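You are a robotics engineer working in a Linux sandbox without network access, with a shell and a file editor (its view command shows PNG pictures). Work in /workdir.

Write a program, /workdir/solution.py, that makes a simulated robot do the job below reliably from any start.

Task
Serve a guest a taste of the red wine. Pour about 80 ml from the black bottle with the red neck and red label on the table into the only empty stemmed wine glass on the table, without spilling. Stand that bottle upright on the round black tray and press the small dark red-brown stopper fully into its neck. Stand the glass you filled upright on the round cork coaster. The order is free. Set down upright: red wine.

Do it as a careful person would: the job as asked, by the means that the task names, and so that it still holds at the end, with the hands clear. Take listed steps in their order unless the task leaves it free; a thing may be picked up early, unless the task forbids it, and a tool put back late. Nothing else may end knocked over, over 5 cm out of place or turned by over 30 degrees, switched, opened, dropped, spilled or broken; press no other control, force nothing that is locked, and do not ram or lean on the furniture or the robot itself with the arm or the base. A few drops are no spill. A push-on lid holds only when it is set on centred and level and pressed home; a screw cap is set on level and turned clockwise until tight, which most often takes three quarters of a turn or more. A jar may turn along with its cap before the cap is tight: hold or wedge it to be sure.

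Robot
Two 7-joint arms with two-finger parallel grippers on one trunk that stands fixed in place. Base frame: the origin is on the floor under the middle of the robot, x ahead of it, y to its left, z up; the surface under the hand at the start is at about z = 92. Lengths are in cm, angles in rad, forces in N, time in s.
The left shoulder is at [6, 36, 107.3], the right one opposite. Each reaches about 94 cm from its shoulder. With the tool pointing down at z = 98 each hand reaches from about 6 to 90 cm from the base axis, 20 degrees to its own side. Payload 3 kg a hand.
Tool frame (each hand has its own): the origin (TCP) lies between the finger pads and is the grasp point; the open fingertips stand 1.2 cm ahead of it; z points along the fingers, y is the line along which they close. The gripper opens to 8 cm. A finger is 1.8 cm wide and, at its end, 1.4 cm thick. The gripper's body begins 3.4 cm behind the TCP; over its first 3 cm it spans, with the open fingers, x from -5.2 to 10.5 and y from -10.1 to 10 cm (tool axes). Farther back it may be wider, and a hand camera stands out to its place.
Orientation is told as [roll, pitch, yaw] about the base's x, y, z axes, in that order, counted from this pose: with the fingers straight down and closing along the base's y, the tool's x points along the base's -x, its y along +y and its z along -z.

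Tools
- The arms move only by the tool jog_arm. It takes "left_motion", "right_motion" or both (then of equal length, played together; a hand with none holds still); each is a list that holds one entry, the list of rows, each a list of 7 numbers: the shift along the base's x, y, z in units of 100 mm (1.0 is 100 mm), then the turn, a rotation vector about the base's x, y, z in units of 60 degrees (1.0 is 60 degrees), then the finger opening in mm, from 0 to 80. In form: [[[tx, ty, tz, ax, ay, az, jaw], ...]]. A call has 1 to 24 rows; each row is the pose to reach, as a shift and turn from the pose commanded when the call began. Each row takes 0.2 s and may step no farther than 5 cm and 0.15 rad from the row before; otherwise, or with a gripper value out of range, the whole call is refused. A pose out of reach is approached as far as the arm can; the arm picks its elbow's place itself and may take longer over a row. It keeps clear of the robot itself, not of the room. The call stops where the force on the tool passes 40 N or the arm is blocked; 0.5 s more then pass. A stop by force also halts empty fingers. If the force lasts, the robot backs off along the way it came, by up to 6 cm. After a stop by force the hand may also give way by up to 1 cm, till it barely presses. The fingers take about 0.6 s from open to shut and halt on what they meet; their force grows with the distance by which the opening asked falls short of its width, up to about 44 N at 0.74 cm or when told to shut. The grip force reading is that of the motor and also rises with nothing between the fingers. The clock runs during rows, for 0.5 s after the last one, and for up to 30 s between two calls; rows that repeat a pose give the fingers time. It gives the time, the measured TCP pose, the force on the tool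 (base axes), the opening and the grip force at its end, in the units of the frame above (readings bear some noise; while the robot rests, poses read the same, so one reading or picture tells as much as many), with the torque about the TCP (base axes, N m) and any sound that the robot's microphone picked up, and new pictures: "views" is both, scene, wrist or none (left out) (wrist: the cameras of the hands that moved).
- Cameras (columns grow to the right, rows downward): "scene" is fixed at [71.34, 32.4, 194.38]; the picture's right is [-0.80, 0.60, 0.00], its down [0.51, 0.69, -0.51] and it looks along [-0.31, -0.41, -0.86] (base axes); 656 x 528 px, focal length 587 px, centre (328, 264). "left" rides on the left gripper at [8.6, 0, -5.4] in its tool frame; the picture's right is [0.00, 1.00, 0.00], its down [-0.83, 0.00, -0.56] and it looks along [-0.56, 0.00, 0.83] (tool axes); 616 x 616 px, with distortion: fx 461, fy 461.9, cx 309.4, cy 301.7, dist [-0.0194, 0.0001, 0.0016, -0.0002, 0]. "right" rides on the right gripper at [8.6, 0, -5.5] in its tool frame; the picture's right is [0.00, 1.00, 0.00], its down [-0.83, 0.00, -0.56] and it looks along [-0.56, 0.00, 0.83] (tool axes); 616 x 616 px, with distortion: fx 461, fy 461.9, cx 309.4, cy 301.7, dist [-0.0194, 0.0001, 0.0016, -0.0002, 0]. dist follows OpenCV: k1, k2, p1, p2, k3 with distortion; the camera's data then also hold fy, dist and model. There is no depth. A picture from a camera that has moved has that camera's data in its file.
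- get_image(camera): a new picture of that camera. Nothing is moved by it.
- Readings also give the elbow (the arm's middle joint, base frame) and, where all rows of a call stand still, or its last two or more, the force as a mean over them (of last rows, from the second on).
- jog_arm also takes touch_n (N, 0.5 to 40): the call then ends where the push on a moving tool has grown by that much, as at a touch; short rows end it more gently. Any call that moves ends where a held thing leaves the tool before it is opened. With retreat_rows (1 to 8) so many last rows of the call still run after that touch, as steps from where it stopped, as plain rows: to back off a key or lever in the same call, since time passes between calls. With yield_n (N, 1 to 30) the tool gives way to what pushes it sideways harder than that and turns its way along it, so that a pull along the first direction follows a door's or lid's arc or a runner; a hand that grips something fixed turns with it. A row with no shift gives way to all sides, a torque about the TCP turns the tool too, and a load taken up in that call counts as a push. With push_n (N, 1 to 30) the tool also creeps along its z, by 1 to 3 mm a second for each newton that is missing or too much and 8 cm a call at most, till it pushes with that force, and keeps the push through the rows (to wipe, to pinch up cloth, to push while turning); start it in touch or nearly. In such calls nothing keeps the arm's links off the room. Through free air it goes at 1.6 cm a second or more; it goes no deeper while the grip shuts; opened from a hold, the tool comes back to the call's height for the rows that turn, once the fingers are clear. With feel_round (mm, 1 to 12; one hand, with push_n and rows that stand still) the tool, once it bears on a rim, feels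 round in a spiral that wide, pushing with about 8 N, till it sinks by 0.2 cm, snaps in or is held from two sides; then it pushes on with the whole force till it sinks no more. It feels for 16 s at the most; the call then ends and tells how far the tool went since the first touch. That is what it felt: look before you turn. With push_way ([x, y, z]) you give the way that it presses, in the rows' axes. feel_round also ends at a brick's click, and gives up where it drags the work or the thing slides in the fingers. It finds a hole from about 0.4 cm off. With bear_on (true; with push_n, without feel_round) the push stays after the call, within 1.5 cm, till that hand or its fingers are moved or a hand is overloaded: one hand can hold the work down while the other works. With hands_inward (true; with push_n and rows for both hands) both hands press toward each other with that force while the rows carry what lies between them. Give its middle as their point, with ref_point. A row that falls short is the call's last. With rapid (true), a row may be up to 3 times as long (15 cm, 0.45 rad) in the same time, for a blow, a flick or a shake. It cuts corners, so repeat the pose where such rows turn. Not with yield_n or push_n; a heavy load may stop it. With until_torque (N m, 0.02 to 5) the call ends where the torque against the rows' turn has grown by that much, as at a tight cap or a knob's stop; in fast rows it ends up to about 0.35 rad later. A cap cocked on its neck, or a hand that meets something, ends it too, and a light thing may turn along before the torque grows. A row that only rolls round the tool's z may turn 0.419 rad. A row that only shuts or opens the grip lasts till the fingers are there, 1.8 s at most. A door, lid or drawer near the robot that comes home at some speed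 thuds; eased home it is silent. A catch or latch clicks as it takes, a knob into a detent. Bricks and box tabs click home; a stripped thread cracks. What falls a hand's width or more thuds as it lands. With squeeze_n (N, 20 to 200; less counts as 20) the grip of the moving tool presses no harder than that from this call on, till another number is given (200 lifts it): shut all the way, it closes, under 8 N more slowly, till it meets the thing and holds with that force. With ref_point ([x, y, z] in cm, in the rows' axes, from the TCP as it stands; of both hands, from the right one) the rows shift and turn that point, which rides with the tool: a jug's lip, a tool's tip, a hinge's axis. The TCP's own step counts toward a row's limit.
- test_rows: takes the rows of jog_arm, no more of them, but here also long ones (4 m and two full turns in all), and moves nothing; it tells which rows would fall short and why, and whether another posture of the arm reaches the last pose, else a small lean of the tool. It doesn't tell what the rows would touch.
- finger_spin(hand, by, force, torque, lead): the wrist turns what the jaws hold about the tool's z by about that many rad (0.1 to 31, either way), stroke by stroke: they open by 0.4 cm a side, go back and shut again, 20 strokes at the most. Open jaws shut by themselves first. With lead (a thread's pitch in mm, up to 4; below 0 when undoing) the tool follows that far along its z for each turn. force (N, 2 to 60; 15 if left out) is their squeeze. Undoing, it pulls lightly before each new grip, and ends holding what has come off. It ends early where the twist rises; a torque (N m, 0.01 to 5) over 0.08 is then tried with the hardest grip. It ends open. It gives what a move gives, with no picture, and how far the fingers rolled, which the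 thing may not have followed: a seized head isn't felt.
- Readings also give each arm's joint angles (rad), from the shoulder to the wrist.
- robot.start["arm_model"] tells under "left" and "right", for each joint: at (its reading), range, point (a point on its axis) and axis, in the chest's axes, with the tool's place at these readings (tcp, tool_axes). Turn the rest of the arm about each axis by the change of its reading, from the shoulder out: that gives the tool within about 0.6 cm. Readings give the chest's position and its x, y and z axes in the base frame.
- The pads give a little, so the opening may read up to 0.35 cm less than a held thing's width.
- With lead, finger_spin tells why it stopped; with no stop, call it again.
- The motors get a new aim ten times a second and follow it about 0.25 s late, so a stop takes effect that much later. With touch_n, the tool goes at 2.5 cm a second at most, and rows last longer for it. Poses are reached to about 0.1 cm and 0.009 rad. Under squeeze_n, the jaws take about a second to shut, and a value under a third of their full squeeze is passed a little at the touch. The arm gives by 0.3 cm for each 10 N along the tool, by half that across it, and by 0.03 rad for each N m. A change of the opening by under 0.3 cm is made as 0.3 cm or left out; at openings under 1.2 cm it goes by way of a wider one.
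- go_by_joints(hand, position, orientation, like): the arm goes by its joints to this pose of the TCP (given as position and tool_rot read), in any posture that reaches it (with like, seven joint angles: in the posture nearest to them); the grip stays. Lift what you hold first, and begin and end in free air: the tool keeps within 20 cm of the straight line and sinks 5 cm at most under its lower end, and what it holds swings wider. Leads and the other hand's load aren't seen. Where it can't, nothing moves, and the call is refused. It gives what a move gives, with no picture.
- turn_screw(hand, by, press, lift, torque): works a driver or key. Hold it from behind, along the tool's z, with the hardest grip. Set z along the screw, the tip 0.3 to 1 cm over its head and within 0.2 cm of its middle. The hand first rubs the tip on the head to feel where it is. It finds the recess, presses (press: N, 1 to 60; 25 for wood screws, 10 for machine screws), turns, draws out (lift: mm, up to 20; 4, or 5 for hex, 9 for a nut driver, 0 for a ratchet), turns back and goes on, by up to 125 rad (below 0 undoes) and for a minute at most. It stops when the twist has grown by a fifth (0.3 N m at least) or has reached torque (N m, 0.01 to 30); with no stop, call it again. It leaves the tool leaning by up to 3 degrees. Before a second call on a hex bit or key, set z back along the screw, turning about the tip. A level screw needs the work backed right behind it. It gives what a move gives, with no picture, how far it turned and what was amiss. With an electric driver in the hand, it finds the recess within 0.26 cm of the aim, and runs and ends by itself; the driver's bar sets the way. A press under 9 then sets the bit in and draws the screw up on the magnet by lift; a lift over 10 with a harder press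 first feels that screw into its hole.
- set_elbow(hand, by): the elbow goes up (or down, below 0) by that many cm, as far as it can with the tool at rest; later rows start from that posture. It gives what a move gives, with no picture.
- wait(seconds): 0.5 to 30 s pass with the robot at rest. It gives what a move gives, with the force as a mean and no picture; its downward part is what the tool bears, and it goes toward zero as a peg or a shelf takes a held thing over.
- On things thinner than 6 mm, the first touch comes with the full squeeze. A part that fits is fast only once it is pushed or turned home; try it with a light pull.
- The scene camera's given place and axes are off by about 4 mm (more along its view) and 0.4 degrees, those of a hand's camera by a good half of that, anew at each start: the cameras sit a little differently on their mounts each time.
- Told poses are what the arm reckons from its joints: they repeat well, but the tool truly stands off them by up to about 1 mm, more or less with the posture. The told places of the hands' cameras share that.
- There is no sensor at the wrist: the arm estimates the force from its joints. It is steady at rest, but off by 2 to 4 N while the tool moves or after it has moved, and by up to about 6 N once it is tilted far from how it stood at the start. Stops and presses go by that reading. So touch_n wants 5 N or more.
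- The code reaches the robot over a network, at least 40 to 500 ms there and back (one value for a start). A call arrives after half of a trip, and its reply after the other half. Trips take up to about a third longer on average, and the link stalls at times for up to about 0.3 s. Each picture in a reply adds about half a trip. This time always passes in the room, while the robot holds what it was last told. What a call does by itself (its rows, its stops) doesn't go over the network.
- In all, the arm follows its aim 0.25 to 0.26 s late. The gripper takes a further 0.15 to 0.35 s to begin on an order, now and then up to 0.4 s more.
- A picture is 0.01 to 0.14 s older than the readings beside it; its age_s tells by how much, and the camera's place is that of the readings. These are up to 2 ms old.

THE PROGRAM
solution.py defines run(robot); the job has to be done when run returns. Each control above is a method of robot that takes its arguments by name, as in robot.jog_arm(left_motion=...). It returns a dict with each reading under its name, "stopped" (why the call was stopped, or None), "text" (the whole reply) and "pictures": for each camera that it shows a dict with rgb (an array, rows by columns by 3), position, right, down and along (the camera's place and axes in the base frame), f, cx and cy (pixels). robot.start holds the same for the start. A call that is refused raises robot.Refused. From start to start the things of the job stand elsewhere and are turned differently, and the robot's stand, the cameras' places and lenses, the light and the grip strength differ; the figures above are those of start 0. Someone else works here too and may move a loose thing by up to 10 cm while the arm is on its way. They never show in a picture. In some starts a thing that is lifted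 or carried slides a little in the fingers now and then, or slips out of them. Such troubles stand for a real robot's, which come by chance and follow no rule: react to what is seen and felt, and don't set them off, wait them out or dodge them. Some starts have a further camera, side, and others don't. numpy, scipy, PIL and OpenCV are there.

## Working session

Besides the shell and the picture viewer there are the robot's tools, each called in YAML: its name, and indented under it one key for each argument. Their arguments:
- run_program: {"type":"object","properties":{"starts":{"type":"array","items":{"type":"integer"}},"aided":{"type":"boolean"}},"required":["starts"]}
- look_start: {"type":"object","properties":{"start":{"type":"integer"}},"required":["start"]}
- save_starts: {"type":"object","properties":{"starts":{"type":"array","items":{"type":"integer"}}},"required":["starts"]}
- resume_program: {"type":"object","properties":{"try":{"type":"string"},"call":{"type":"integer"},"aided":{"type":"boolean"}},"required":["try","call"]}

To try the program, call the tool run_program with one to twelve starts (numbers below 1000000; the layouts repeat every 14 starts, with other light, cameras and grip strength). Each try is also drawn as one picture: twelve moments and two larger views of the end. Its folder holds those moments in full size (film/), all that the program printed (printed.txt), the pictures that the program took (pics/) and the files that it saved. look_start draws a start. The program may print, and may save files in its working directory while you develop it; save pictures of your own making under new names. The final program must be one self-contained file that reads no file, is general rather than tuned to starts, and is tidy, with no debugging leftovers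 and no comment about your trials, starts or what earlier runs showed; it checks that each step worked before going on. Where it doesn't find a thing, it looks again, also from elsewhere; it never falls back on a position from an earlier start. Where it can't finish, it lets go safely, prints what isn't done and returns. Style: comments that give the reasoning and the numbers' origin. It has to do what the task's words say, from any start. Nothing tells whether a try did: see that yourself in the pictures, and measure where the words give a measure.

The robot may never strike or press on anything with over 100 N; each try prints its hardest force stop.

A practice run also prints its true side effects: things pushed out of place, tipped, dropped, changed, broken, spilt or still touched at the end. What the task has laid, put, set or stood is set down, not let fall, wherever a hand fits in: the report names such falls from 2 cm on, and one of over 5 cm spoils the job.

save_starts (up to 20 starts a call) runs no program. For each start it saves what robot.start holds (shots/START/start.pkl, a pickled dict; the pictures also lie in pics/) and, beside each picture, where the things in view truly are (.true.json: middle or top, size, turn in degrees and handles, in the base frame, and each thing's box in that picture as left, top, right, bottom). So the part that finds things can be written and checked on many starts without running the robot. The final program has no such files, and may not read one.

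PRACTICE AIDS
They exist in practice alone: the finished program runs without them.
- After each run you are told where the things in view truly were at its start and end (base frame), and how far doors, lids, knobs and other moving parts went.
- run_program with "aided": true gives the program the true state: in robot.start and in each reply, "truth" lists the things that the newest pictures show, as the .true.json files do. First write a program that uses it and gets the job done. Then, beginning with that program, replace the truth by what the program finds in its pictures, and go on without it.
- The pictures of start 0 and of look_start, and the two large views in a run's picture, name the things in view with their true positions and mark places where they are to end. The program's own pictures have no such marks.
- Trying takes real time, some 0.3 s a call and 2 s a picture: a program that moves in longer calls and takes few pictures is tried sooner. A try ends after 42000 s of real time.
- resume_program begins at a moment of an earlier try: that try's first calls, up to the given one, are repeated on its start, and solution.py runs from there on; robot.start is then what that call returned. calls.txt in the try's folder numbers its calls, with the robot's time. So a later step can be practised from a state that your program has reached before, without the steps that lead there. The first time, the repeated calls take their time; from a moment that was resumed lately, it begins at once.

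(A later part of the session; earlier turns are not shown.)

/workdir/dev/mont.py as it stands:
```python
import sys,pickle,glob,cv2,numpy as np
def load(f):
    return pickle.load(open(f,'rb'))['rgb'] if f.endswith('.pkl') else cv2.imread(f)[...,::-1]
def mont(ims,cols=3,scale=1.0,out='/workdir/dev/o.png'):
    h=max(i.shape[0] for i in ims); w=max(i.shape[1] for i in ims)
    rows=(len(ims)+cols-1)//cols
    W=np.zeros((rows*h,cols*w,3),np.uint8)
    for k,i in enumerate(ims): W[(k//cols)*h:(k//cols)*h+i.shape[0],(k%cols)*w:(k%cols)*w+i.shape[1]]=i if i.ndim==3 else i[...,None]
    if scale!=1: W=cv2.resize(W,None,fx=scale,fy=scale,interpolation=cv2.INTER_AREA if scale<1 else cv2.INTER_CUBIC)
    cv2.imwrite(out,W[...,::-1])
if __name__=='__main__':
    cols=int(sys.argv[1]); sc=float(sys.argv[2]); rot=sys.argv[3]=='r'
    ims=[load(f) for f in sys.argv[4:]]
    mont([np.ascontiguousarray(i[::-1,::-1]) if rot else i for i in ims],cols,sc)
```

```bash
cd /workdir/dev; cat src/c_find.py src/d_room.py
```

```text
# ---------------------------------------------------------------- finding things

# Every thing of the job is round and stands upright, so two numbers place it.
#   marks: (layer, height, inner radius, outer radius, wanted): that ring, seen in the plane
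#          at that height, should show that layer (1) or not (0); "round" asks for edges
#          that run along the ring. They tell the thing from its neighbours.
#   parts: convex pieces whose outlines give the exact place.
#   least: the lowest score that is believed.
THINGS = {
    "tray": dict(
        marks=[("grey", 0.4, 0, 12, 1), ("wood", 2.4, 12.5, 14, 0), ("round", 2.4, 14.1, 14.5, 1)],
        parts=[[(2.4, 14.5)]], least=0.2),
    "coaster": dict(
        marks=[("bright", 0.6, 0, 4.6, 1), ("bright", 0.6, 5.4, 6.4, 0), ("round", 0.6, 4.8, 5.2, 1)],
        parts=[[(0, 5.0), (0.6, 5.0)]], least=0.12),
    "stopper": dict(
        marks=[("maroon", 3.4, 0, 1.3, 1), ("maroon", 2.6, 2.6, 3.4, 0), ("round", 3.4, 1.45, 1.75, 1)],
        parts=[[(1.7, 1.6), (3.4, 1.6)]], least=0.04),
    "bottle": dict(
        marks=[("red", 28.6, 0, 0.7, 1), ("red", 30.4, 0, 0.7, 1), ("red", 29.5, 4.0, 5.0, 0), ("wood", 18, 0, 2.5, 0), ("round", 33.3, 1.3, 1.7, 1)],
        parts=[[(26.5, 1.52), (33.3, 1.52)], [(33.3, 1.52)]], least=0.008),
    "glass": dict(
        marks=[("round", 21.2, 3.15, 3.35, 1), ("round", 0.2, 3.7, 3.95, 1), ("wood", 11.5, 0, 2.5, 1), ("red", 11.5, 0, 2.5, 0)],
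        parts=[[(21.2, 3.25)], GLASS_BOWL, GLASS_FOOT], least=0.009),
    # Once moved or filled, the glass has no bare wood behind its bowl, and wine hides its foot.
    "moved glass": dict(
        marks=[("round", 21.2, 3.15, 3.35, 1), ("red", 11.5, 0, 2.5, 0)],
        parts=[[(21.2, 3.25)], GLASS_BOWL], least=0.06),
}


def mark_map(views, mark, floor, box, step):
    """Mean over the views of how well one mark is met, for a thing at each place of the box."""
    layer, height, inner, outer, wanted = mark
    cells = int(outer / step) + 2
    offsets = grid((-cells, cells + 0.5, -cells, cells + 0.5), 1.0) * step
    radius = length(offsets)
    ring = (ramp(radius, inner - step, inner) * ramp(-radius, -outer - step, -outer)).astype(np.float32)
    ring /= ring.sum()
    spin = 2 * np.radians(bearing(offsets))
    places = grid(box, step)
    wider = places[0, 0] + (grid((0, places.shape[0] + 2 * cells, 0, places.shape[1] + 2 * cells), 1.0) - cells) * step

    def spread(image, kernel):
        return cv2.filter2D(image, -1, kernel.astype(np.float32))[cells:-cells, cells:-cells]

    total = cover = 0.0
    for view in views:
        pixels = view.project(at_height(wider, floor + height))
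        free = sample(view.free, pixels)
        if layer == "round":
            # The edge direction as a doubled angle: light and dark lines count alike, and
            # straight wood grain cancels round the ring. 0.03 is the slope of mere grain.
            light = sample(view.layer("light"), pixels)
            gx, gy = cv2.Sobel(light, -1, 0, 1) / 8, cv2.Sobel(light, -1, 1, 0) / 8
            weight = free / (blur(gx * gx + gy * gy, 0.8) + 0.03 ** 2)
            met = (spread(blur(gx * gx - gy * gy, 0.8) * weight, ring * np.cos(spin))
                   + spread(blur(2 * gx * gy, 0.8) * weight, ring * np.sin(spin)))
            met = cv2.dilate(met, np.ones((3, 3), np.uint8))    # views disagree by a cell
        else:
            shown = sample(view.layer(layer), pixels)
            met = spread((shown if wanted else 1 - shown) * free, ring)
        total, cover = total + met, cover + spread(free, ring)
    return np.maximum(total, 0) / (cover + 0.1 * len(views))


def outline(view, part, foot, up=UP):
    """Points on the edge of a convex part as this view sees it, and the edge's normals in pixels."""
    lean = turn(np.cross(UP, up))
    points = np.vstack([circle(height * UP, radius) for height, radius in part]) @ lean.T + foot
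    pixels = view.project(points)
    corners = cv2.convexHull(pixels.astype(np.float32), returnPoints=False).ravel()
    corners = np.append(corners, corners[0])
    run = np.append(0, np.cumsum(length(np.diff(pixels[corners], axis=0))))
    even = np.linspace(0, run[-1], 100, endpoint=False)
    points = np.stack([np.interp(even, run, values) for values in points[corners].T], -1)
    pixels = view.project(points)
    along = np.roll(pixels, -1, 0) - np.roll(pixels, 1, 0)
    return points, along[:, ::-1] * [1, -1] / (length(along)[:, None] + 1e-9)


def edge_fit(views, parts, foot, shifts):
    """How sharply the views show the parts' outlines for the thing at foot plus each shift."""
    total = cover = 0.0
    for view in views:
        for part in parts:
            points, normals = outline(view, part, foot)
            pixels = view.project(points + shifts[:, None])
            slope = view.layer("slope")
            gx, gy = sample(slope[..., :3], pixels), sample(slope[..., 3:], pixels)
            across = length(gx * normals[:, :1] + gy * normals[:, 1:])
            along = length(gx * normals[:, 1:] - gy * normals[:, :1])
            # Saturating, so that a few glints don't outweigh a faint but whole edge.
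            edge = np.maximum(across - along, 0)
            free = sample(view.free, pixels)
            total, cover = total + (edge / (edge + 0.08) * free).sum(1), cover + free.sum(1)
    return total / (cover + 20)


def refine(views, parts, foot, reach=0.9, free_height=False):
    """The foot that fits the outlines best, by ever finer search, and the fit's quality."""
    foot = np.array(foot, float)
    for span, count in ((reach, 13), (reach / 5, 7), (reach / 15, 7)):
        steps = np.linspace(-span, span, count)
        shifts = np.stack(np.meshgrid(steps, steps, steps if free_height else [0.0]), -1).reshape(-1, 3)
        fit = edge_fit(views, parts, foot, shifts)
        foot += shifts[fit.argmax()]
    return foot, fit.max()


def find(views, name, floor, box, taken=()):
    """The likeliest foot of a thing within the box and away from taken places, and its score."""
    thing, step = THINGS[name], 0.2
    score = np.prod([mark_map(views, mark, floor, box, step) for mark in thing["marks"]], 0)
    places, found = grid(box, step), []
    for place in taken:
        score[length(places - place[:2]) < 5] = 0
    for _ in range(3):
        best = np.unravel_index(score.argmax(), score.shape)
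        foot, fit = refine(views, thing["parts"], at_height(places[best], floor))
        found.append((foot, score[best] * fit))
        score[length(places - places[best]) < 3] = 0
    return max(found, key=lambda item: item[1])


# ---------------------------------------------------------------- keeping clear

# The hand as spheres (x, y, z, radius) in the tool frame: fingers, palm, camera, wrist.
HAND_BALLS = np.array([
    [0, 5, 0, 1.3], [0, -5, 0, 1.3], [0, 7.6, -5.8, 2.6], [0, -7.6, -5.8, 2.6], [0, 3.5, -6, 2.8],
    [0, -3.5, -6, 2.8], [-3.3, 0, -5.8, 2.2], [9.2, 0, -6.2, 2.2], [0, 0, -13, 5], [0, 0, -20, 5.5]])
# The loose things as upright cylinders (bottom, top, radius).
BULK = {"glass": [(0, 9, 3.85), (9, GLASS_H, 4.3)], "stopper": [(0, STOPPER_H, 1.6)],
        "bottle": [(0, 23, BOTTLE_R), (23, BOTTLE_H + 1.7, 1.7)]}
WANTED_GAP = 4.0


class Room:
    """What stands on the table, and ways between it."""

    def __init__(self, views, at, floor, shoulders):
        """Carve the space over the table: a spot with bare wood behind it in some view is empty."""
        self.at, self.floor, self.shoulders = at, floor, shoulders
        self.cells = grid(AREA, 1.0)
        heights = np.arange(38.0)
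        spots = at_height(np.repeat(self.cells[:, :, None], len(heights), 2), floor + heights)
        seen, empty = 0, False
        for view in views:
            pixels = view.project(spots)
            shown = sample(view.free, pixels) > 0.99
            seen, empty = seen + shown, empty | shown & (sample(blur(view.layer("wood"), 3), pixels) > 0.9)
        full = (seen >= 2) & ~empty
        # High spots often have no table behind them; believe those that something below bears.
        borne = ndimage.binary_dilation(full[:, :, 12:16].any(2))
        full[:, :, 16:] = np.logical_and.accumulate(full[:, :, 16:] & borne[:, :, None], 2)
        full[:, :, :3] = False
        for name, radius in (("tray", 16), ("coaster", 8), ("stopper", 5), ("glass", 6.5), ("bottle", 6)):
            full[length(self.cells - at[name][:2]) < radius] = False
        self.distance = ndimage.distance_transform_edt(~full) if full.any() else np.full(full.shape, 99.0)

    def crowding(self, hand, name, poses, carried):
        """A cost for how near the hand at these poses, and the thing it carries, come to anything else."""
        level = HAND_BALLS[:, :3] @ aim(0, *poses[0, 4:]).T
        radii = HAND_BALLS[:, 3]
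        if carried is not None:             # carried: how far its foot hangs under the TCP
            load = np.array([[0, 0, height - carried, radius] for bottom, top, radius in BULK[name]
                             for height in np.linspace(bottom + radius, max(top - radius, bottom + radius), 3)])
            level, radii = np.vstack([level, load[:, :3]]), np.append(radii, load[:, 3])
        ahead, left = toward(poses[:, 3:4]), toward(poses[:, 3:4] + 90)
        centres = poses[:, None, :3] + at_height(ahead * level[:, :1] + left * level[:, 1:2], level[:, 2])
        cells = np.moveaxis(centres - [AREA[0], AREA[2], self.floor], -1, 0)
        to_clutter = ndimage.map_coordinates(self.distance, cells, order=1, mode="nearest") - radii
        # The job's own things, and the other arm's upright first link, are known for sure.
        solids = [(self.at[other], top, radius) for other in BULK if other != name for _, top, radius in BULK[other]]
        solids += [(place, 35, 8.0) for other, place in self.shoulders.items() if other != hand]
        to_known = np.min([np.maximum(length(centres[..., :2] - foot[:2]) - radius, centres[..., 2] - foot[2] - top)
                           for foot, top, radius in solids], 0) - radii
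        lack = [np.maximum(WANTED_GAP - gaps.min(1), 0) for gaps in (to_clutter, to_known)]
        return 0.3 * lack[0] ** 2 + lack[1] ** 2 + 50 * np.maximum(lack[1] - WANTED_GAP + 1, 0)

    def route(self, hand, name, start, end, carried):
        """Poses along the shortest roomy way from start to end, at the end's height."""
        def poses_at(places):
            gone, left = length(places - start[:2]), length(places - end[:2])
            share = (gone / (gone + left + 1e-9))[:, None]
            return np.hstack([places, (start + share * (end - start))[:, 2:]])

        places = self.cells.reshape(-1, 2)
        cost = 1 + self.crowding(hand, name, poses_at(places), carried)
        index = np.arange(len(places)).reshape(self.cells.shape[:2])
        inner = index[2:-2, 2:-2].ravel()
        steps = [(1, 0), (0, 1), (1, 1), (1, -1), (2, 1), (1, 2), (2, -1), (1, -2)]
        here = np.tile(inner, len(steps))
        there = np.concatenate([inner + dx * index.shape[1] + dy for dx, dy in steps])
        weights = length(places[here] - places[there]) * (cost[here] + cost[there])
        graph = sparse.csr_matrix((weights, (here, there)), shape=(len(places),) * 2)
        first, last = (inner[length(places[inner] - pose[:2]).argmin()] for pose in (start, end))
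        previous = dijkstra(graph, directed=False, indices=last, return_predecessors=True)[1]
        nodes = [first]
        while nodes[-1] != last:
            nodes.append(previous[nodes[-1]])
        way = np.vstack([start[:2], places[nodes[1:-1]], end[:2]])
        way[1:-1] = ndimage.gaussian_filter1d(way, 1.5, axis=0, mode="nearest")[1:-1]
        poses = poses_at(way)
        poses[0], poses[-1] = start, end
        return poses
```

```bash
cd /workdir/dev; cat src/e_arm.py; cat hooks.py z1.py lib.py data.py
```

```text
# ---------------------------------------------------------------- arms

# A pose is (x, y, z, heading, dip, roll) of the TCP, as in aim().

class Chain:
    """One arm's kinematics, to learn beforehand which poses it reaches and in what posture."""

    def __init__(self, start, hand):
        model = start["arm_model"][hand]
        chest, origin = np.array(start["chest axes"]).T, np.array(start["chest position"])
        self.rest, self.limits = np.array(model["at"]), np.array(model["range"]).T
        self.points = np.array(model["point"]) @ chest.T + origin
        self.axes = np.array(model["axis"]) @ chest.T
        self.tcp = chest @ np.array(model["tcp"]) + origin
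        self.tool = chest @ np.array(model["tool_axes"]).T
        self.shoulder = self.points[0]
        self.side = np.sign(self.shoulder[1])

    def outward(self, xy):
        """The heading from the shoulder to a place."""
        return bearing(np.asarray(xy) - self.shoulder[:2])

    def forward(self, joints):
        rotation, shift, points, axes = np.eye(3), np.zeros(3), [], []
        for point, axis, angle in zip(self.points, self.axes, joints - self.rest):
            points.append(rotation @ point + shift)
            axes.append(rotation @ axis)
            step = turn(axes[-1] * angle)
            rotation, shift = step @ rotation, step @ (shift - points[-1]) + points[-1]
        return rotation @ self.tcp + shift, rotation @ self.tool, np.array(points), np.array(axes)

    def solve(self, pose, seed):
        """Joint angles near the seed for a pose, 0.15 rad or more from every stop; else None."""
        joints, wanted = np.array(seed, float), aim(*pose[3:])
        low, high = self.limits[0] + 0.15, self.limits[1] - 0.15
        low[1] = -0.8                       # the robot refuses to lay its elbow farther back
        low[3] = 0.6                        # the elbow straightens at 0.47 rad
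        for _ in range(60):
            tcp, tool, points, axes = self.forward(joints)
            error = np.append((pose[:3] - tcp) / 30, turn_between(tool, wanted))
            if np.abs(error).max() < 3e-3:
                return joints
            jacobian = np.vstack([np.cross(axes, tcp - points).T / 30, axes.T])
            step = jacobian.T @ np.linalg.solve(jacobian @ jacobian.T + 2e-3 * np.eye(6), error)
            joints = np.clip(joints + step * min(1, 0.3 / np.abs(step).max()), low, high)
        return None

    def posture(self, poses):
        """Joint angles for the first pose from which the arm can go on through the others; else None."""
        out = np.radians(self.outward(poses[0][:2])) * np.sign(self.axes[0, 2])
        found = []
        # The wrist bent down (camera up or down), or folded to either side for level fingers.
        for wrist in ((0, 1.4, -2.9), (0, 1.4, 0), (-2.1, 1.3, -0.6), (2.1, 1.3, 0.6)):
            chain = [[out, 0.0, 0.0, 1.8, *wrist]]
            for pose in poses:
                chain.append(self.solve(pose, chain[-1]))
                if chain[-1] is None:
                    break
            else:
                # A twisted upper arm (third joint) lowers the elbow toward the table.
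                strain = np.abs(np.array(chain[1:])[:, [2, 4]]).max(0) @ [1.0, 0.3]
                found.append((strain, chain[1]))
        return min(found, key=lambda item: item[0])[1] if found else None


class Slipped(Trouble):
    """A held thing left the fingers."""


class Arms:
    """The robot's controls in terms of poses."""

    def __init__(self, robot):
        self.robot, self.readings = robot, robot.start
        self.chains = {hand: Chain(robot.start, hand) for hand in HANDS}
        self.mounts = {hand: Mount(robot.start["pictures"][hand], self.tool(hand)) for hand in HANDS}
        self.pose = {hand: np.append(self.tool(hand)[0], [0, 90, 0]) for hand in HANDS}
        self.jaw = {hand: 80 for hand in HANDS}
        self.held = {hand: None for hand in HANDS}      # the opening, while it holds something

    def call(self, control, **arguments):
        try:
            self.readings = getattr(self.robot, control)(**arguments)
        except self.robot.Refused as refusal:
            raise Trouble(f"{control} was refused: {refusal}") from None
        return self.readings["stopped"]

    def tool(self, hand):
        return np.array(self.readings[hand + "_position"]), axes_of(self.readings[hand + "_tool_rot"])

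    def opening(self, hand):
        return self.readings[hand + "_grip_width"]

    def view(self, hand, picture):
        return View(picture, self.tool(hand), self.opening(hand), self.mounts[hand])

    def look(self, hand, settle=True):
        if settle:
            self.call("wait", seconds=0.5)
        return self.view(hand, self.robot.get_image(camera=hand)["pictures"][hand])

    def rows(self, hand, poses, origin):
        """Poses as jog_arm's rows: shifts in units of 10 cm, turns in units of 60 degrees."""
        return [[[*map(float, (pose[:3] - origin[0]) / 10),
                  *map(float, turn_between(origin[1], aim(*pose[3:])) / np.radians(60)), self.jaw[hand]]
                 for pose in poses]]

    def check_hold(self, hand):
        if self.held[hand] is not None and self.opening(hand) < self.held[hand] - 1.0:
            self.held[hand] = None
            raise Slipped(f"the {hand} hand lost its hold")

    def follow(self, hand, way, pace=3.0, spin=6.0, **options):
        """Move through poses, easing in and out, by at most pace cm and spin degrees a row.

        Returns whether a touch that was asked for ended the move.
        """
        way = np.vstack([np.append(self.tool(hand)[0], self.pose[hand][3:]), way])
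        steps = np.diff(way, axis=0)
        effort = np.maximum(length(steps[:, :3]) / pace, np.abs(steps[:, 3:]).sum(1) / spin)
        effort = np.append(0, np.cumsum(effort + 1e-6))
        while effort[-1] > 0:
            # A call has 24 rows, and easing makes the middle ones 1.5 times as long as the mean.
            reach = min(effort[-1], 16)
            share = np.linspace(0, 1, int(np.ceil(1.5 * reach)) + 1)[1:]
            marks = reach * share ** 2 * (3 - 2 * share)
            poses = np.stack([np.interp(marks, effort, values) for values in way.T], -1)
            stopped = self.call("jog_arm", **{hand + "_motion": self.rows(hand, poses, self.tool(hand))}, **options)
            place, axes = self.tool(hand)
            misses = [length(pose[:3] - place) + 20 * length(turn_between(axes, aim(*pose[3:]))) for pose in poses]
            self.pose[hand] = np.append(place, poses[np.argmin(misses)][3:]) if stopped or misses[-1] > 1.5 else poses[-1]
            if stopped and self.held[hand] is not None:
                self.call("wait", seconds=0.5)          # lets the jaws shut if they are empty
            self.check_hold(hand)
            if stopped and "touch_n" in options:
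                return True
            if stopped or misses[-1] > 1.5:
                raise Trouble(f"the {hand} arm didn't get there: {stopped or 'it fell short'}")
            effort -= reach
        return False

    def shift(self, hand, by, **options):
        return self.follow(hand, [self.pose[hand] + np.append(by, [0, 0, 0])], **options)

    def travel(self, hand, poses):
        """Go through free air to the first pose, in a posture that suits all of them."""
        posture = self.chains[hand].posture(poses)
        if posture is None:
            raise Trouble(f"the {hand} arm doesn't reach {np.round(poses[0][:3])}")
        stopped = self.call("go_by_joints", hand=hand, position=poses[0][:3].tolist(),
                            orientation=rpy_of(aim(*poses[0][3:])).tolist(), like=posture.tolist())
        self.pose[hand] = np.append(self.tool(hand)[0], poses[0][3:])
        self.check_hold(hand)
        if stopped:
            raise Trouble(f"the {hand} arm was stopped: {stopped}")

    def stand(self, hand, rows, **options):
        """Rows that keep the pose: time for the fingers, or for a push."""
        return self.call("jog_arm", **{hand + "_motion": [[[0, 0, 0, 0, 0, 0, self.jaw[hand]]] * rows]}, **options)

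    def grip(self, hand, squeeze, width):
        """Shut the jaws on something of that width; they open again if it isn't there."""
        self.jaw[hand] = 0
        self.stand(hand, 3, squeeze_n=squeeze)
        if abs(self.opening(hand) - width) > 0.5:
            found = self.opening(hand)
            self.release(hand)
            raise Trouble(f"the {hand} jaws shut to {found} cm, not to {width} cm")
        self.held[hand] = self.opening(hand)

    def release(self, hand):
        self.jaw[hand], self.held[hand] = 80, None
        for _ in range(3):
            self.stand(hand, 2)
            if self.opening(hand) > 7.85:
                break


# ---- DEV HOOKS
import pickle, time
np.set_printoptions(precision=2, suppress=True, linewidth=200)
LOG = open('log.txt', 'w'); NV = [0]; TRUTH = {}
TN = {'red wine bottle': 'bottle', 'white wine glass': 'glass', 'round tray': 'tray', 'coaster': 'coaster', 'red wine stopper': 'stopper'}
def log(*a): print(*a, file=LOG, flush=True)
def _truth(r):
    for t in (r.get('truth') or []):
        if t['name'] in TN: TRUTH[TN[t['name']]] = np.array([*t['centre'][:2], t['foot_top_z'][0], t['tilt']])
_call = Arms.call
def call(self, control, **kw):
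    try: s = _call(self, control, **kw)
    except Trouble as t:
        log('REFUSED', t); raise
    h = kw.get('hand') or ('left' if 'left_motion' in kw else 'right' if 'right_motion' in kw else None)
    r = self.readings
    if h: log(f"{r['clock']:6.1f} {control[:4]} {h[0]} {self.tool(h)[0]} q{np.array(r[h + '_joint angles']).round(1)} F{np.array(r[h + '_wrist_force']).round(0)} w{r[h + '_grip_width']}", {k: v for k, v in kw.items() if k.endswith('_n') or k == 'feel_round'} or '', s or '', r['text'][:400].replace('\n', ' ') if ('feel_round' in kw or (s and 'touch_n' not in kw)) else '', [(k, v) for k, v in r.items() if 'sound' in k or 'heard' in k] or '')
    return s
Arms.call = call
def look(self, hand, settle=True):
    if settle: self.call('wait', seconds=0.5)
    r = self.robot.get_image(camera=hand); _truth(r)
    return self.view(hand, r['pictures'][hand])
Arms.look = look
_view = Arms.view
def view(self, hand, picture):
    v = _view(self, hand, picture); v.n = NV[0]; NV[0] += 1
    pickle.dump(dict(pic=dict(picture), tool=v.tool, opening=self.opening(hand), hand=hand, mount=(v.mount.place, v.mount.axes), truth=dict(TRUTH), clock=self.readings['clock']), open(f'v{v.n:03d}.pkl', 'wb'))
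    return v
Arms.view = view
def note(self, name, foot, score, found):
    log(f'   v{NV[0] - 1:03d} {name} {foot} score {score:.3f} {"" if found else "NOT FOUND"}', 'err', foot - TRUTH[name][:3] if name in TRUTH else '', TRUTH[name][3] if name in TRUTH else '')
Job.note = note
def run(robot):
    j = Job(robot)
    try:
        j.survey(); log('floor', j.floor, [m.place for m in j.arms.mounts.values()])
        j.onto_tray('glass'); j.onto_tray('bottle')
    except Trouble as t:
        print('TROUBLE', t); log('TROUBLE', t)
    print({k: v.round(1).tolist() for k, v in j.at.items()})
import glob
for f in sorted(glob.glob('/workdir/dev/src/[a-y]_*.py')): exec(compile(open(f).read(),f,'exec'))
import data, pickle
np.set_printoptions(precision=2,suppress=True,linewidth=200)
from mont import mont
def V(run,n):
    d=pickle.load(open(glob.glob(f'/workdir/runs/{run}')[0]+f'/v{n:03d}.pkl','rb'))
    m=Mount.__new__(Mount); m.place,m.axes=d['mount']
    v=View(d['pic'],d['tool'],d['opening'],m); v.truth=d['truth']; v.hand=d['hand']; return v
def draw(v,parts,foot,col=(0,255,0),im=None,step=3):
    im=v.rgb.copy() if im is None else im
    for part in parts:
        for u in v.project(outline(v,part,np.array(foot,float))[0])[::step]: cv2.circle(im,(int(round(u[0])),int(round(u[1]))),1,col,-1)
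    return im
import pickle, glob, numpy as np, json, os
SHIFT={0:(0,0),1:(0,0),2:(0,5),3:(0,5),4:(0,0),5:(0,5),6:(0,0),7:(0,-5),8:(0,0),9:(0,10),10:(0,0),11:(5,0),12:(0,5),13:(0,0)}
def truth(n):
    T={}
    for f in glob.glob(f'/workdir/shots/{n%14}/pics/*.true.json'):
        for t in json.load(open(f))['things']: T[t['name']]=np.array(t['centre'][:2])
    return dict(bottle=T['red wine bottle'],glass=T['white wine glass'],tray=T['round tray'],coaster=T['coaster'],stopper=np.array([32,12.])+SHIFT[n%14])
def load(n):
    d = glob.glob(f'/workdir/runs/00[67]_start{n}')[0]
    return pickle.load(open(d + '/views.pkl', 'rb')), truth(n)
```

```bash
cd /workdir/dev; cat src/g_job.py
```

```text
# ---------------------------------------------------------------- the job

# How each thing is taken from above.
#   height: of the TCP; width: what the jaws then read; touch: the force that ends a set-down.
#   looks: places (back, up) from the grasp where the hand stops to look on its way in.
# The glass is taken just under its rim, where it is narrow enough for the 8 cm jaws,
# and only with 25 N. The camera is on top there, so that it looks down on the rim.
GRIPS = {
    "glass": dict(hands=("left", "right"), height=GLASS_H - 0.7, dips=(60, 45, 35), roll=180,
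                  squeeze=25, width=7.35, touch=5, looks=[(0, 14), (0, 4.5)]),
    "bottle": dict(hands=("right", "left"), height=29.5, dips=(15,), roll=180,
                   squeeze=200, width=3.0, touch=10, looks=[(4, 8), (4, 0)]),
    "stopper": dict(hands=("left", "right"), height=STOPPER_H - 0.3, dips=(90,), roll=0,
                    squeeze=200, width=3.1, touch=5, looks=[(0, 20), (0, 6.9)]),
}
SUPPORT = {"tray": TRAY_FLOOR, "coaster": COASTER_H}
TRANSIT = 46.0      # TCP height for long moves: they may sink 5 cm, and the hand still clears the bottle
CARRY = 4.0         # a carried foot passes over the tray's 2.4 cm rim, yet hasn't far to fall
MOVED_BY = 13.0     # others move a thing by 10 cm at most
# Where glass and bottle stand on the tray (ahead, left of its middle, as the pouring hand
# sees it). The floor has 12.6 cm radius, and the 20 cm wide palms need 14 cm between them.
ON_TRAY = {"glass": (1.0, 7.6), "bottle": (-1.0, -6.0)}


class Job:
    def __init__(self, robot):
        self.arms = Arms(robot)
        self.at = {}                        # each thing's foot
        self.floor = TABLE_Z
        self.room = None
        self.surveys = 0
        self.kind = {name: name for name in ("tray", "coaster", "stopper", "bottle", "glass")}
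        self.load = {}                      # hand: (thing, the pose at which it was lifted)
        self.poured = 0.0

    # ------------------------------------------------------------ looking

    def survey(self):
        """Look at the whole table from above; each further survey looks from other places."""
        arms, z = self.arms, self.floor + TRANSIT
        aside = 6 * toward(130 * self.surveys) * (self.surveys > 0)
        views = {hand: [] for hand in HANDS}
        if self.surveys == 0:
            views = {hand: [arms.view(hand, arms.robot.start["pictures"][hand])] for hand in HANDS}
        self.surveys += 1
        for hand, x, y, heading, dip in (("left", 46, 24, 0, 70), ("right", 46, -22, 0, 70), ("right", 66, -26, 0, 54),
                                         ("left", 66, 24, 0, 54), ("left", 62, 0, -20, 54)):
            arms.travel(hand, [np.array([x + aside[0], y + aside[1], z + 2, heading, dip, 180])])
            views[hand].append(arms.look(hand, settle=False))
            if (hand, x) == ("right", 66):
                self.park("right")
        for hand in HANDS:
            arms.mounts[hand].calibrate(views[hand])
        views = views["left"] + views["right"]
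        for name in self.kind:
            if not self.locate(name, views, anywhere=self.kind[name] == name):
                raise Trouble(f"the {name} wasn't found")
            if name == "tray" and self.room is None:
                # Triangulation is good to 0.5 cm, so only a clear difference overrules the told height.
                seen = refine(views, THINGS[name]["parts"], self.at[name], 2.5, free_height=True)[0]
                if abs(seen[2] - self.floor) > 1.0:
                    self.floor, self.at[name] = seen[2], seen
        self.room = Room(views, self.at, self.floor, {hand: arms.chains[hand].shoulder for hand in HANDS})

    def ground(self, xy):
        """The height of what a thing standing at this place stands on."""
        for name, radius in (("tray", 12.6), ("coaster", 5.0)):
            if name in self.at and length(xy - self.at[name][:2]) < radius:
                return self.floor + SUPPORT[name]
        return self.floor

    def locate(self, name, views, anywhere=False):
        """Find a thing in these views, near its last place or anywhere, and note where it is."""
        kind, box, floor, taken = self.kind[name], AREA, self.floor, []
        if not anywhere:
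            x, y, floor = self.at[name]
            box = (x - MOVED_BY, x + MOVED_BY, y - MOVED_BY, y + MOVED_BY)
            taken = [self.at["bottle"]] if name == "glass" else []
        foot, score = find(views, kind, floor, box, taken)
        if name not in SUPPORT and self.ground(foot[:2]) != floor:
            foot = refine(views, THINGS[kind]["parts"], at_height(foot[:2], self.ground(foot[:2])))[0]
        found = score >= THINGS[kind]["least"]
        self.note(name, foot, score, found)
        if found:
            self.at[name] = foot
        return found

    def note(self, *a): pass

    def park(self, hand):
        """Swing an idle arm out to its own side."""
        chain = self.arms.chains[hand]
        heading = 62.0 * chain.side
        pose = np.array([*(chain.shoulder[:2] + 40 * toward(heading)), self.floor + TRANSIT, heading, 60, 180])
        if length(pose[:3] - self.arms.tool(hand)[0]) > 2:
            self.arms.travel(hand, [pose])

    def overlook(self, hand, name):
        """A slanting view of a thing's place, in which a bowl doesn't hide what it stands on."""
        chain, xy = self.arms.chains[hand], self.at[name][:2]
        for offset in np.array([-35, 0, -70, 35, -100, 70]) * chain.side:
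            heading = chain.outward(xy) + offset
            pose = np.array([*(xy - 22 * toward(heading)), self.floor + TRANSIT, heading, 45, 180])
            if chain.posture([pose]) is not None:
                self.arms.travel(hand, [pose])
                return self.arms.look(hand)
        raise Trouble(f"the {hand} camera can't be brought over the {name}")

    # ------------------------------------------------------------ taking and setting down

    def stances(self, hand, name, foot, dips):
        """Poses that hold a thing with its foot there, the roomiest first, each with its cost."""
        grip, chain, found = GRIPS[name], self.arms.chains[hand], []
        offsets = np.arange(-75.0, 76, 15)
        # The wrist has most freedom with level fingers turned 40 degrees outward, steep ones 15.
        easiest = (40 if name == "bottle" else 15) * chain.side
        for dip in dips:
            poses = np.array([[*(foot + grip["height"] * UP), chain.outward(foot[:2]) + offset, dip, grip["roll"]]
                              for offset in offsets])
            costs = self.room.crowding(hand, name, poses, None) + ((offsets - easiest) / 40) ** 2
            found += zip(costs + (dips[0] - dip) / 20, poses)
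        return sorted(found, key=lambda item: item[0])

    def approach(self, name, pose):
        """The way in to a grasp: a pose at transit height, then those for looking."""
        way = [pose + [*(-back * toward(pose[3])), up, 0, 0, 0] for back, up in GRIPS[name]["looks"]]
        return [np.array([*way[0][:2], self.floor + TRANSIT, *pose[3:]])] + way

    def landing(self, hand, name, goal, before):
        """The pose that holds a thing over the goal, for an arm that comes by way of these poses."""
        over = at_height(goal[:2], max(goal[2], self.floor + CARRY))
        for _, pose in self.stances(hand, name, goal, [before[-1][4]])[:8]:
            pose = np.append(over + GRIPS[name]["height"] * UP, pose[3:])
            if self.arms.chains[hand].posture(before + [(before[-1] + pose) / 2, pose]) is not None:
                return pose
        return None

    def plan(self, name, goal):
        """A hand and its grasp pose, with which the thing also gets to the goal."""
        for hand in GRIPS[name]["hands"]:
            for cost, grasp in self.stances(hand, name, self.at[name], GRIPS[name]["dips"]):
                way = [self.approach(name, grasp)[0], grasp]
                if cost < 40 and self.arms.chains[hand].posture(way) is not None:
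                    end = self.landing(hand, name, goal, way)
                    if end is not None:
                        return hand, grasp, end
        raise Trouble(f"no hand can bring the {name} to its place")

    def take(self, name, goal):
        """Grasp a thing, looking again and again on the way in. Returns the hand that holds it."""
        arms, grip = self.arms, GRIPS[name]
        for _ in range(4):
            hand, grasp, end = self.plan(name, goal)
            other = HANDS[hand == "left"]
            if hand == "right" and name == "bottle":
                self.overlook(other, "tray")        # a held bottle hides the tray from its own camera
            else:
                self.park(other)
            arms.travel(hand, [self.approach(name, grasp)[0], grasp, (grasp + end) / 2, end])
            if self.home_in(hand, name, grasp):
                arms.grip(hand, grip["squeeze"], grip["width"])
                self.load[hand] = name, arms.pose[hand].copy()
                return hand
            self.rise(hand)
        raise Trouble(f"the {name} keeps moving")

    def home_in(self, hand, name, grasp):
        """Bring the open jaws round a thing; False if it has moved so far that a new plan is due."""
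        def grasp_now():
            return np.append(self.at[name] + GRIPS[name]["height"] * UP, grasp[3:])

        last = len(GRIPS[name]["looks"])
        for stage in [*range(last), last, last, last]:
            before = self.at[name]
            self.arms.follow(hand, [self.approach(name, grasp_now())[stage]])
            if not self.locate(name, [self.arms.look(hand)]):
                raise Trouble(f"the {name} isn't to be seen under the hand")
            if length(self.at[name][:2] - grasp[:2]) > 2.5:
                return False
            if stage == last and length(self.at[name] - before) < 0.2:
                break
        self.arms.follow(hand, [self.approach(name, grasp_now())[last]])
        if self.arms.follow(hand, [grasp_now()], pace=1.0, touch_n=7):
            raise Trouble(f"the hand met something on its way round the {name}")
        return True

    def rise(self, hand):
        """Take an empty hand up to transit height; level fingers first draw back from what is between them."""
        pose = self.arms.pose[hand]
        if pose[2] < self.floor + TRANSIT - 1:
            back = pose - [*(7 * toward(pose[3]) * (pose[4] < 30)), 0, 0, 0, 0]
            self.arms.follow(hand, [back])
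            self.arms.follow(hand, [np.array([*back[:2], self.floor + TRANSIT, *pose[3:]])], pace=4.5)

    def lower(self, hand, name, height, ground):
        """Sink a thing held at that height till it stands. Returns how much too early it touched."""
        drop = self.arms.tool(hand)[0][2] - height - self.floor + 1.0
        if not self.arms.shift(hand, -drop * UP, pace=0.45, touch_n=GRIPS[name]["touch"]):
            raise Trouble(f"the {name} met nothing to stand on")
        return self.arms.tool(hand)[0][2] - height - ground

    def carry(self, hand, name, end, short=0.0):
        way = self.room.route(hand, name, self.arms.pose[hand], end, GRIPS[name]["height"])
        way = way[length(way[:, :2] - end[:2]) >= short]
        if len(way):
            self.arms.follow(hand, way, pace=2.5, spin=4.0)

    def bring(self, name, target, offset, tolerance):
        """See to it that the glass or bottle stands on the target, at that offset from its middle."""
        arms, height = self.arms, GRIPS[name]["height"]

        def goal():
            return self.at[target] + at_height(offset, SUPPORT[target])

        for _ in range(4):
            if length(self.at[name] - goal()) < tolerance:
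                return
            hand = self.take(name, goal())
            arms.shift(hand, (self.floor + CARRY - self.at[name][2]) * UP, pace=1.0)
            # Look for the target from 11 cm off, where the load doesn't hide it, and again over it.
            for short in (11, 0, 0, 0):
                aimed = goal()
                end = self.landing(hand, name, aimed, [arms.pose[hand]])
                if end is None:
                    raise Trouble(f"the {target} has moved out of this grasp's reach")
                self.carry(hand, name, end, short)
                self.locate(target, [arms.look("left" if name == "bottle" else hand)])
                if short == 0 and length(goal() - aimed) < 0.5:
                    break
            # Touching far too early means a rim or some other thing under the foot.
            if self.lower(hand, name, height, goal()[2]) > 1.5:
                raise Trouble(f"the {name} doesn't come down on the {target}")
            self.put(hand)
            view = self.overlook(hand, target)
            if not (self.locate(target, [view]) and self.locate(name, [view])):
                raise Trouble(f"the {name} isn't to be seen on the {target}")
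        raise Trouble(f"the {name} doesn't stay on the {target}")

    def put(self, hand):
        """Let go of a thing that stands, and withdraw."""
        name, _ = self.load.pop(hand)
        xy = self.arms.tool(hand)[0][:2]
        self.at[name] = at_height(xy, self.ground(xy))
        if name == "glass":
            self.kind[name] = "moved glass"
        self.arms.release(hand)
        self.rise(hand)

    def pouring_heading(self):
        # With level fingers the right wrist rolls freely only when turned some 38 degrees outward.
        return self.arms.chains["right"].outward(self.at["tray"][:2] + [0, -6]) - 38

    def onto_tray(self, name):
        heading, (ahead, left) = self.pouring_heading(), ON_TRAY[name]
        self.bring(name, "tray", ahead * toward(heading) + left * toward(heading + 90), 1.2)
```

```bash
cd /workdir; ls runs; cat dev/z0.py; cat runs/011_start2/printed.txt | cut -c1-220 | head -120
```

```text
002_start6
003_start6
004_start6
005_start6
006_start14
006_start15
006_start16
006_start17
007_start18
007_start19
007_start20
007_start21
007_start22
007_start23
007_start24
007_start25
007_start26
007_start27
008_start0
008_start11
008_start7
008_start9
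009_start0
010_start0
010_start11
010_start7
010_start9
011_start2
def run(robot):
    a = Arms(robot)
    def T(hand, xy, z, off, dip, like=True):
        c = a.chains[hand]; pose = np.array([*xy, z, c.outward(xy) + off, dip, 180.]); q = c.posture([pose])
        if q is None: print('ik ', hand, pose); return False
        kw = dict(like=q.tolist()) if like else {}
        try:
            a.call('go_by_joints', hand=hand, position=pose[:3].tolist(), orientation=rpy_of(aim(*pose[3:])).tolist(), **kw)
            print('ok ', hand, pose, like, q, np.array(a.readings[hand + '_joint angles'])); return True
        except Trouble as t: print('NO ', hand, pose, like, q, str(t)[25:60])
    T('left', (46, 24), 140, 15, 60); T('right', (25, -71), 138, 0, 60)
    for xy in ((63.7, -18.6), (81.1, 1.8)):
        for z, dip, off in ((138, 45, 0), (138, 45, 15), (138, 35, 15), (134, 45, 15), (130, 45, 15), (134, 35, 15)):
            if T('left', xy, z, off, dip) or T('left', xy, z, off, dip, False): T('left', (62, 10), 140, 15, 54)
    T('left', (42, 37.5), 138, -35, 45)
    for xy in ((81, -10), (82, -31.5), (68, -8)):
        for z, off in ((138, -45), (138, -30), (134, -30), (138, -15)):
            if T('right', xy, z, off, 15) or T('right', xy, z, off, 15, False): T('right', (25, -71), 138, 0, 60)
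ok  left [ 46.    24.   140.    -1.71  60.   180.  ] True [ 0.29 -0.62  0.04  1.99 -0.13  1.28 -2.83] [ 0.32 -0.62  0.02  1.99 -0.15  1.28 -2.82]
ok  right [ 25.   -71.   138.   -61.49  60.   180.  ] True [-1.04 -0.71 -0.02  2.11 -0.02  1.23 -3.12] [-0.96 -0.72 -0.07  2.11 -0.07  1.23 -3.08]
ok  left [ 63.7  -18.6  138.   -43.42  45.   180.  ] True [ 0.75  0.5   0.02  0.89 -0.01  0.97 -3.14] [ 0.76  0.5  -0.    0.89 -0.    0.97 -3.14]
ok  left [ 62.    10.   140.    -9.91  54.   180.  ] True [ 0.45 -0.09  0.03  1.55 -0.2   1.08 -2.8 ] [ 0.62 -0.09 -0.13  1.54 -0.22  1.09 -2.79]
NO  left [ 63.7  -18.6  138.   -28.42  45.   180.  ] True [ 0.8   0.53 -0.    0.82 -0.25  1.04 -2.8 ]  it found no way there; nothing mov
NO  left [ 63.7  -18.6  138.   -28.42  45.   180.  ] False [ 0.8   0.53 -0.    0.82 -0.25  1.04 -2.8 ]  it found no way there; nothing mov
ok  left [ 63.7  -18.6  138.   -28.42  35.   180.  ] True [ 0.8   0.39 -0.01  1.13 -0.36  0.71 -2.69] [ 0.38  0.45  0.61  1.1  -0.74  0.8  -2.54]
ok  left [ 62.    10.   140.    -9.91  54.   180.  ] True [ 0.45 -0.09  0.03  1.55 -0.2   1.08 -2.8 ] [ 0.31 -0.08  0.16  1.54 -0.18  1.09 -2.81]
ok  left [ 63.7  -18.6  134.   -28.42  45.   180.  ] True [ 0.8   0.45 -0.    1.06 -0.27  0.89 -2.76] [ 0.8   0.46 -0.01  1.04 -0.27  0.9  -2.75]
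ok  left [ 62.    10.   140.    -9.91  54.   180.  ] True [ 0.45 -0.09  0.03  1.55 -0.2   1.08 -2.8 ] [ 0.57 -0.09 -0.08  1.55 -0.21  1.07 -2.78]
ok  left [ 63.7  -18.6  130.   -28.42  45.   180.  ] True [ 0.8   0.41 -0.02  1.22 -0.29  0.77 -2.72] [ 0.77  0.41  0.02  1.22 -0.31  0.77 -2.71]
ok  left [ 62.    10.   140.    -9.91  54.   180.  ] True [ 0.45 -0.09  0.03  1.55 -0.2   1.08 -2.8 ] [ 0.54 -0.09 -0.06  1.55 -0.21  1.08 -2.79]
ok  left [ 63.7  -18.6  134.   -28.42  35.   180.  ] True [ 0.8   0.36 -0.03  1.28 -0.4   0.6  -2.63] [ 0.77  0.36  0.02  1.28 -0.43  0.6  -2.62]
ok  left [ 62.    10.   140.    -9.91  54.   180.  ] True [ 0.45 -0.09  0.03  1.55 -0.2   1.08 -2.8 ] [ 0.53 -0.09 -0.05  1.55 -0.2   1.08 -2.8 ]
ik  left [ 81.1    1.8  138.   -24.49  45.   180.  ]
ik  left [ 81.1    1.8  138.   -24.49  45.   180.  ]
ik  left [ 81.1    1.8  138.    -9.49  45.   180.  ]
ik  left [ 81.1    1.8  138.    -9.49  45.   180.  ]
NO  left [ 81.1    1.8  138.    -9.49  35.   180.  ] True [ 0.47  0.56 -0.02  0.86 -0.33  0.8  -2.73]  it found no way there; nothing mov
NO  left [ 81.1    1.8  138.    -9.49  35.   180.  ] False [ 0.47  0.56 -0.02  0.86 -0.33  0.8  -2.73]  it found no way there; nothing mov
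NO  left [ 81.1    1.8  134.    -9.49  45.   180.  ] True [ 0.47  0.66 -0.01  0.71 -0.24  1.02 -2.8 ]  it found no way there; nothing mov
NO  left [ 81.1    1.8  134.    -9.49  45.   180.  ] False [ 0.47  0.66 -0.01  0.71 -0.24  1.02 -2.8 ]  it found no way there; nothing mov
ok  left [ 81.1    1.8  130.    -9.49  45.   180.  ] True [ 0.47  0.56 -0.02  0.99 -0.26  0.85 -2.75] [ 0.49  0.56 -0.05  0.98 -0.24  0.85 -2.76]
ok  left [ 62.    10.   140.    -9.91  54.   180.  ] True [ 0.45 -0.09  0.03  1.55 -0.2   1.08 -2.8 ] [ 0.48 -0.08 -0.    1.55 -0.2   1.08 -2.79]
ok  left [ 81.1    1.8  134.    -9.49  35.   180.  ] True [ 0.48  0.5  -0.03  1.07 -0.36  0.66 -2.67] [ 0.47  0.5  -0.03  1.06 -0.36  0.68 -2.67]
ok  left [ 62.    10.   140.    -9.91  54.   180.  ] True [ 0.45 -0.09  0.03  1.55 -0.2   1.08 -2.8 ] [ 0.43 -0.09  0.04  1.55 -0.2   1.07 -2.8 ]
ik  left [ 42.    37.5  138.   -32.63  45.   180.  ]
NO  right [ 81.   -10.   138.   -25.89  15.   180.  ] True [ 0.5   0.45 -0.03  1.09 -1.21  0.96 -1.8 ]  it found no way there; nothing mov
NO  right [ 81.   -10.   138.   -25.89  15.   180.  ] False [ 0.5   0.45 -0.03  1.09 -1.21  0.96 -1.8 ]  it found no way there; nothing mov
NO  right [ 81.   -10.   138.   -10.89  15.   180.  ] True [ 0.44  0.35 -0.07  1.26 -1.14  0.6  -1.89]  it found no way there; nothing mov
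NO  right [ 81.   -10.   138.   -10.89  15.   180.  ] False [ 0.44  0.35 -0.07  1.26 -1.14  0.6  -1.89]  it found no way there; nothing mov
ok  right [ 81.   -10.   134.   -10.89  15.   180.  ] True [ 0.45  0.34 -0.09  1.36 -1.24  0.56 -1.76] [ 0.41  0.34 -0.03  1.36 -1.26  0.57 -1.75]
ok  right [ 25.   -71.   138.   -61.49  60.   180.  ] True [-1.04 -0.71 -0.02  2.11 -0.02  1.23 -3.12] [-0.96 -0.72 -0.07  2.1  -0.08  1.23 -3.08]
NO  right [ 81.   -10.   138.     4.11  15.   180.  ] True [ 0.41  0.33 -0.13  1.36 -0.88  0.25 -2.18]  it found no way there; nothing mov
NO  right [ 81.   -10.   138.     4.11  15.   180.  ] False [ 0.41  0.33 -0.13  1.36 -0.88  0.25 -2.18]  it found no way there; nothing mov
NO  right [ 82.   -31.5  138.   -41.62  15.   180.  ] True [ 0.18  0.31  0.04  1.28 -1.28  0.96 -1.73]  it found no way there; nothing mov
NO  right [ 82.   -31.5  138.   -41.62  15.   180.  ] False [ 0.18  0.31  0.04  1.28 -1.28  0.96 -1.73]  it found no way there; nothing mov
ok  right [ 82.   -31.5  138.   -26.62  15.   180.  ] True [ 0.11  0.23  0.    1.42 -1.22  0.6  -1.82] [ 0.1   0.23  0.01  1.43 -1.23  0.59 -1.82]
ok  right [ 25.   -71.   138.   -61.49  60.   180.  ] True [-1.04 -0.71 -0.02  2.11 -0.02  1.23 -3.12] [-0.96 -0.71 -0.06  2.1  -0.07  1.23 -3.08]
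ok  right [ 82.   -31.5  134.   -26.62  15.   180.  ] True [ 0.12  0.22 -0.01  1.5  -1.33  0.57 -1.69] [ 0.12  0.23 -0.01  1.5  -1.32  0.57 -1.69]
ok  right [ 25.   -71.   138.   -61.49  60.   180.  ] True [-1.04 -0.71 -0.02  2.11 -0.02  1.23 -3.12] [-0.96 -0.72 -0.07  2.11 -0.07  1.22 -3.08]
ok  right [ 82.   -31.5  138.   -11.62  15.   180.  ] True [-0.02  0.21  0.04  1.5  -1.05  0.26 -2.05] [-0.02  0.21  0.05  1.49 -1.07  0.27 -2.04]
ok  right [ 25.   -71.   138.   -61.49  60.   180.  ] True [-1.04 -0.71 -0.02  2.11 -0.02  1.23 -3.12] [-0.96 -0.72 -0.07  2.11 -0.07  1.23 -3.08]
NO  right [ 68.    -8.   138.   -20.71  15.   180.  ] True [ 0.52  0.03  0.07  1.64 -1.32  0.95 -1.63]  it found no way there; nothing mov
NO  right [ 68.    -8.   138.   -20.71  15.   180.  ] False [ 0.52  0.03  0.07  1.64 -1.32  0.95 -1.63]  it found no way there; nothing mov
NO  right [ 68.    -8.   138.    -5.71  15.   180.  ] True [ 0.49 -0.04 -0.    1.75 -1.3   0.58 -1.72]  it found no way there; nothing mov
NO  right [ 68.    -8.   138.    -5.71  15.   180.  ] False [ 0.49 -0.04 -0.    1.75 -1.3   0.58 -1.72]  it found no way there; nothing mov
ok  right [ 68.    -8.   134.    -5.71  15.   180.  ] True [ 0.48 -0.04 -0.    1.82 -1.41  0.56 -1.59] [ 0.38 -0.04  0.1   1.82 -1.41  0.56 -1.59]
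ok  right [ 25.   -71.   138.   -61.49  60.   180.  ] True [-1.04 -0.71 -0.02  2.11 -0.02  1.23 -3.12] [-0.96 -0.71 -0.07  2.1  -0.07  1.23 -3.08]
ok  right [ 68.    -8.   138.     9.29  15.   180.  ] True [ 0.44 -0.05 -0.07  1.8  -1.18  0.22 -1.92] [ 0.36 -0.05  0.01  1.8  -1.16  0.22 -1.93]
ok  right [ 25.   -71.   138.   -61.49  60.   180.  ] True [-1.04 -0.71 -0.02  2.11 -0.02  1.23 -3.12] [-0.96 -0.72 -0.07  2.11 -0.07  1.23 -3.09]
```

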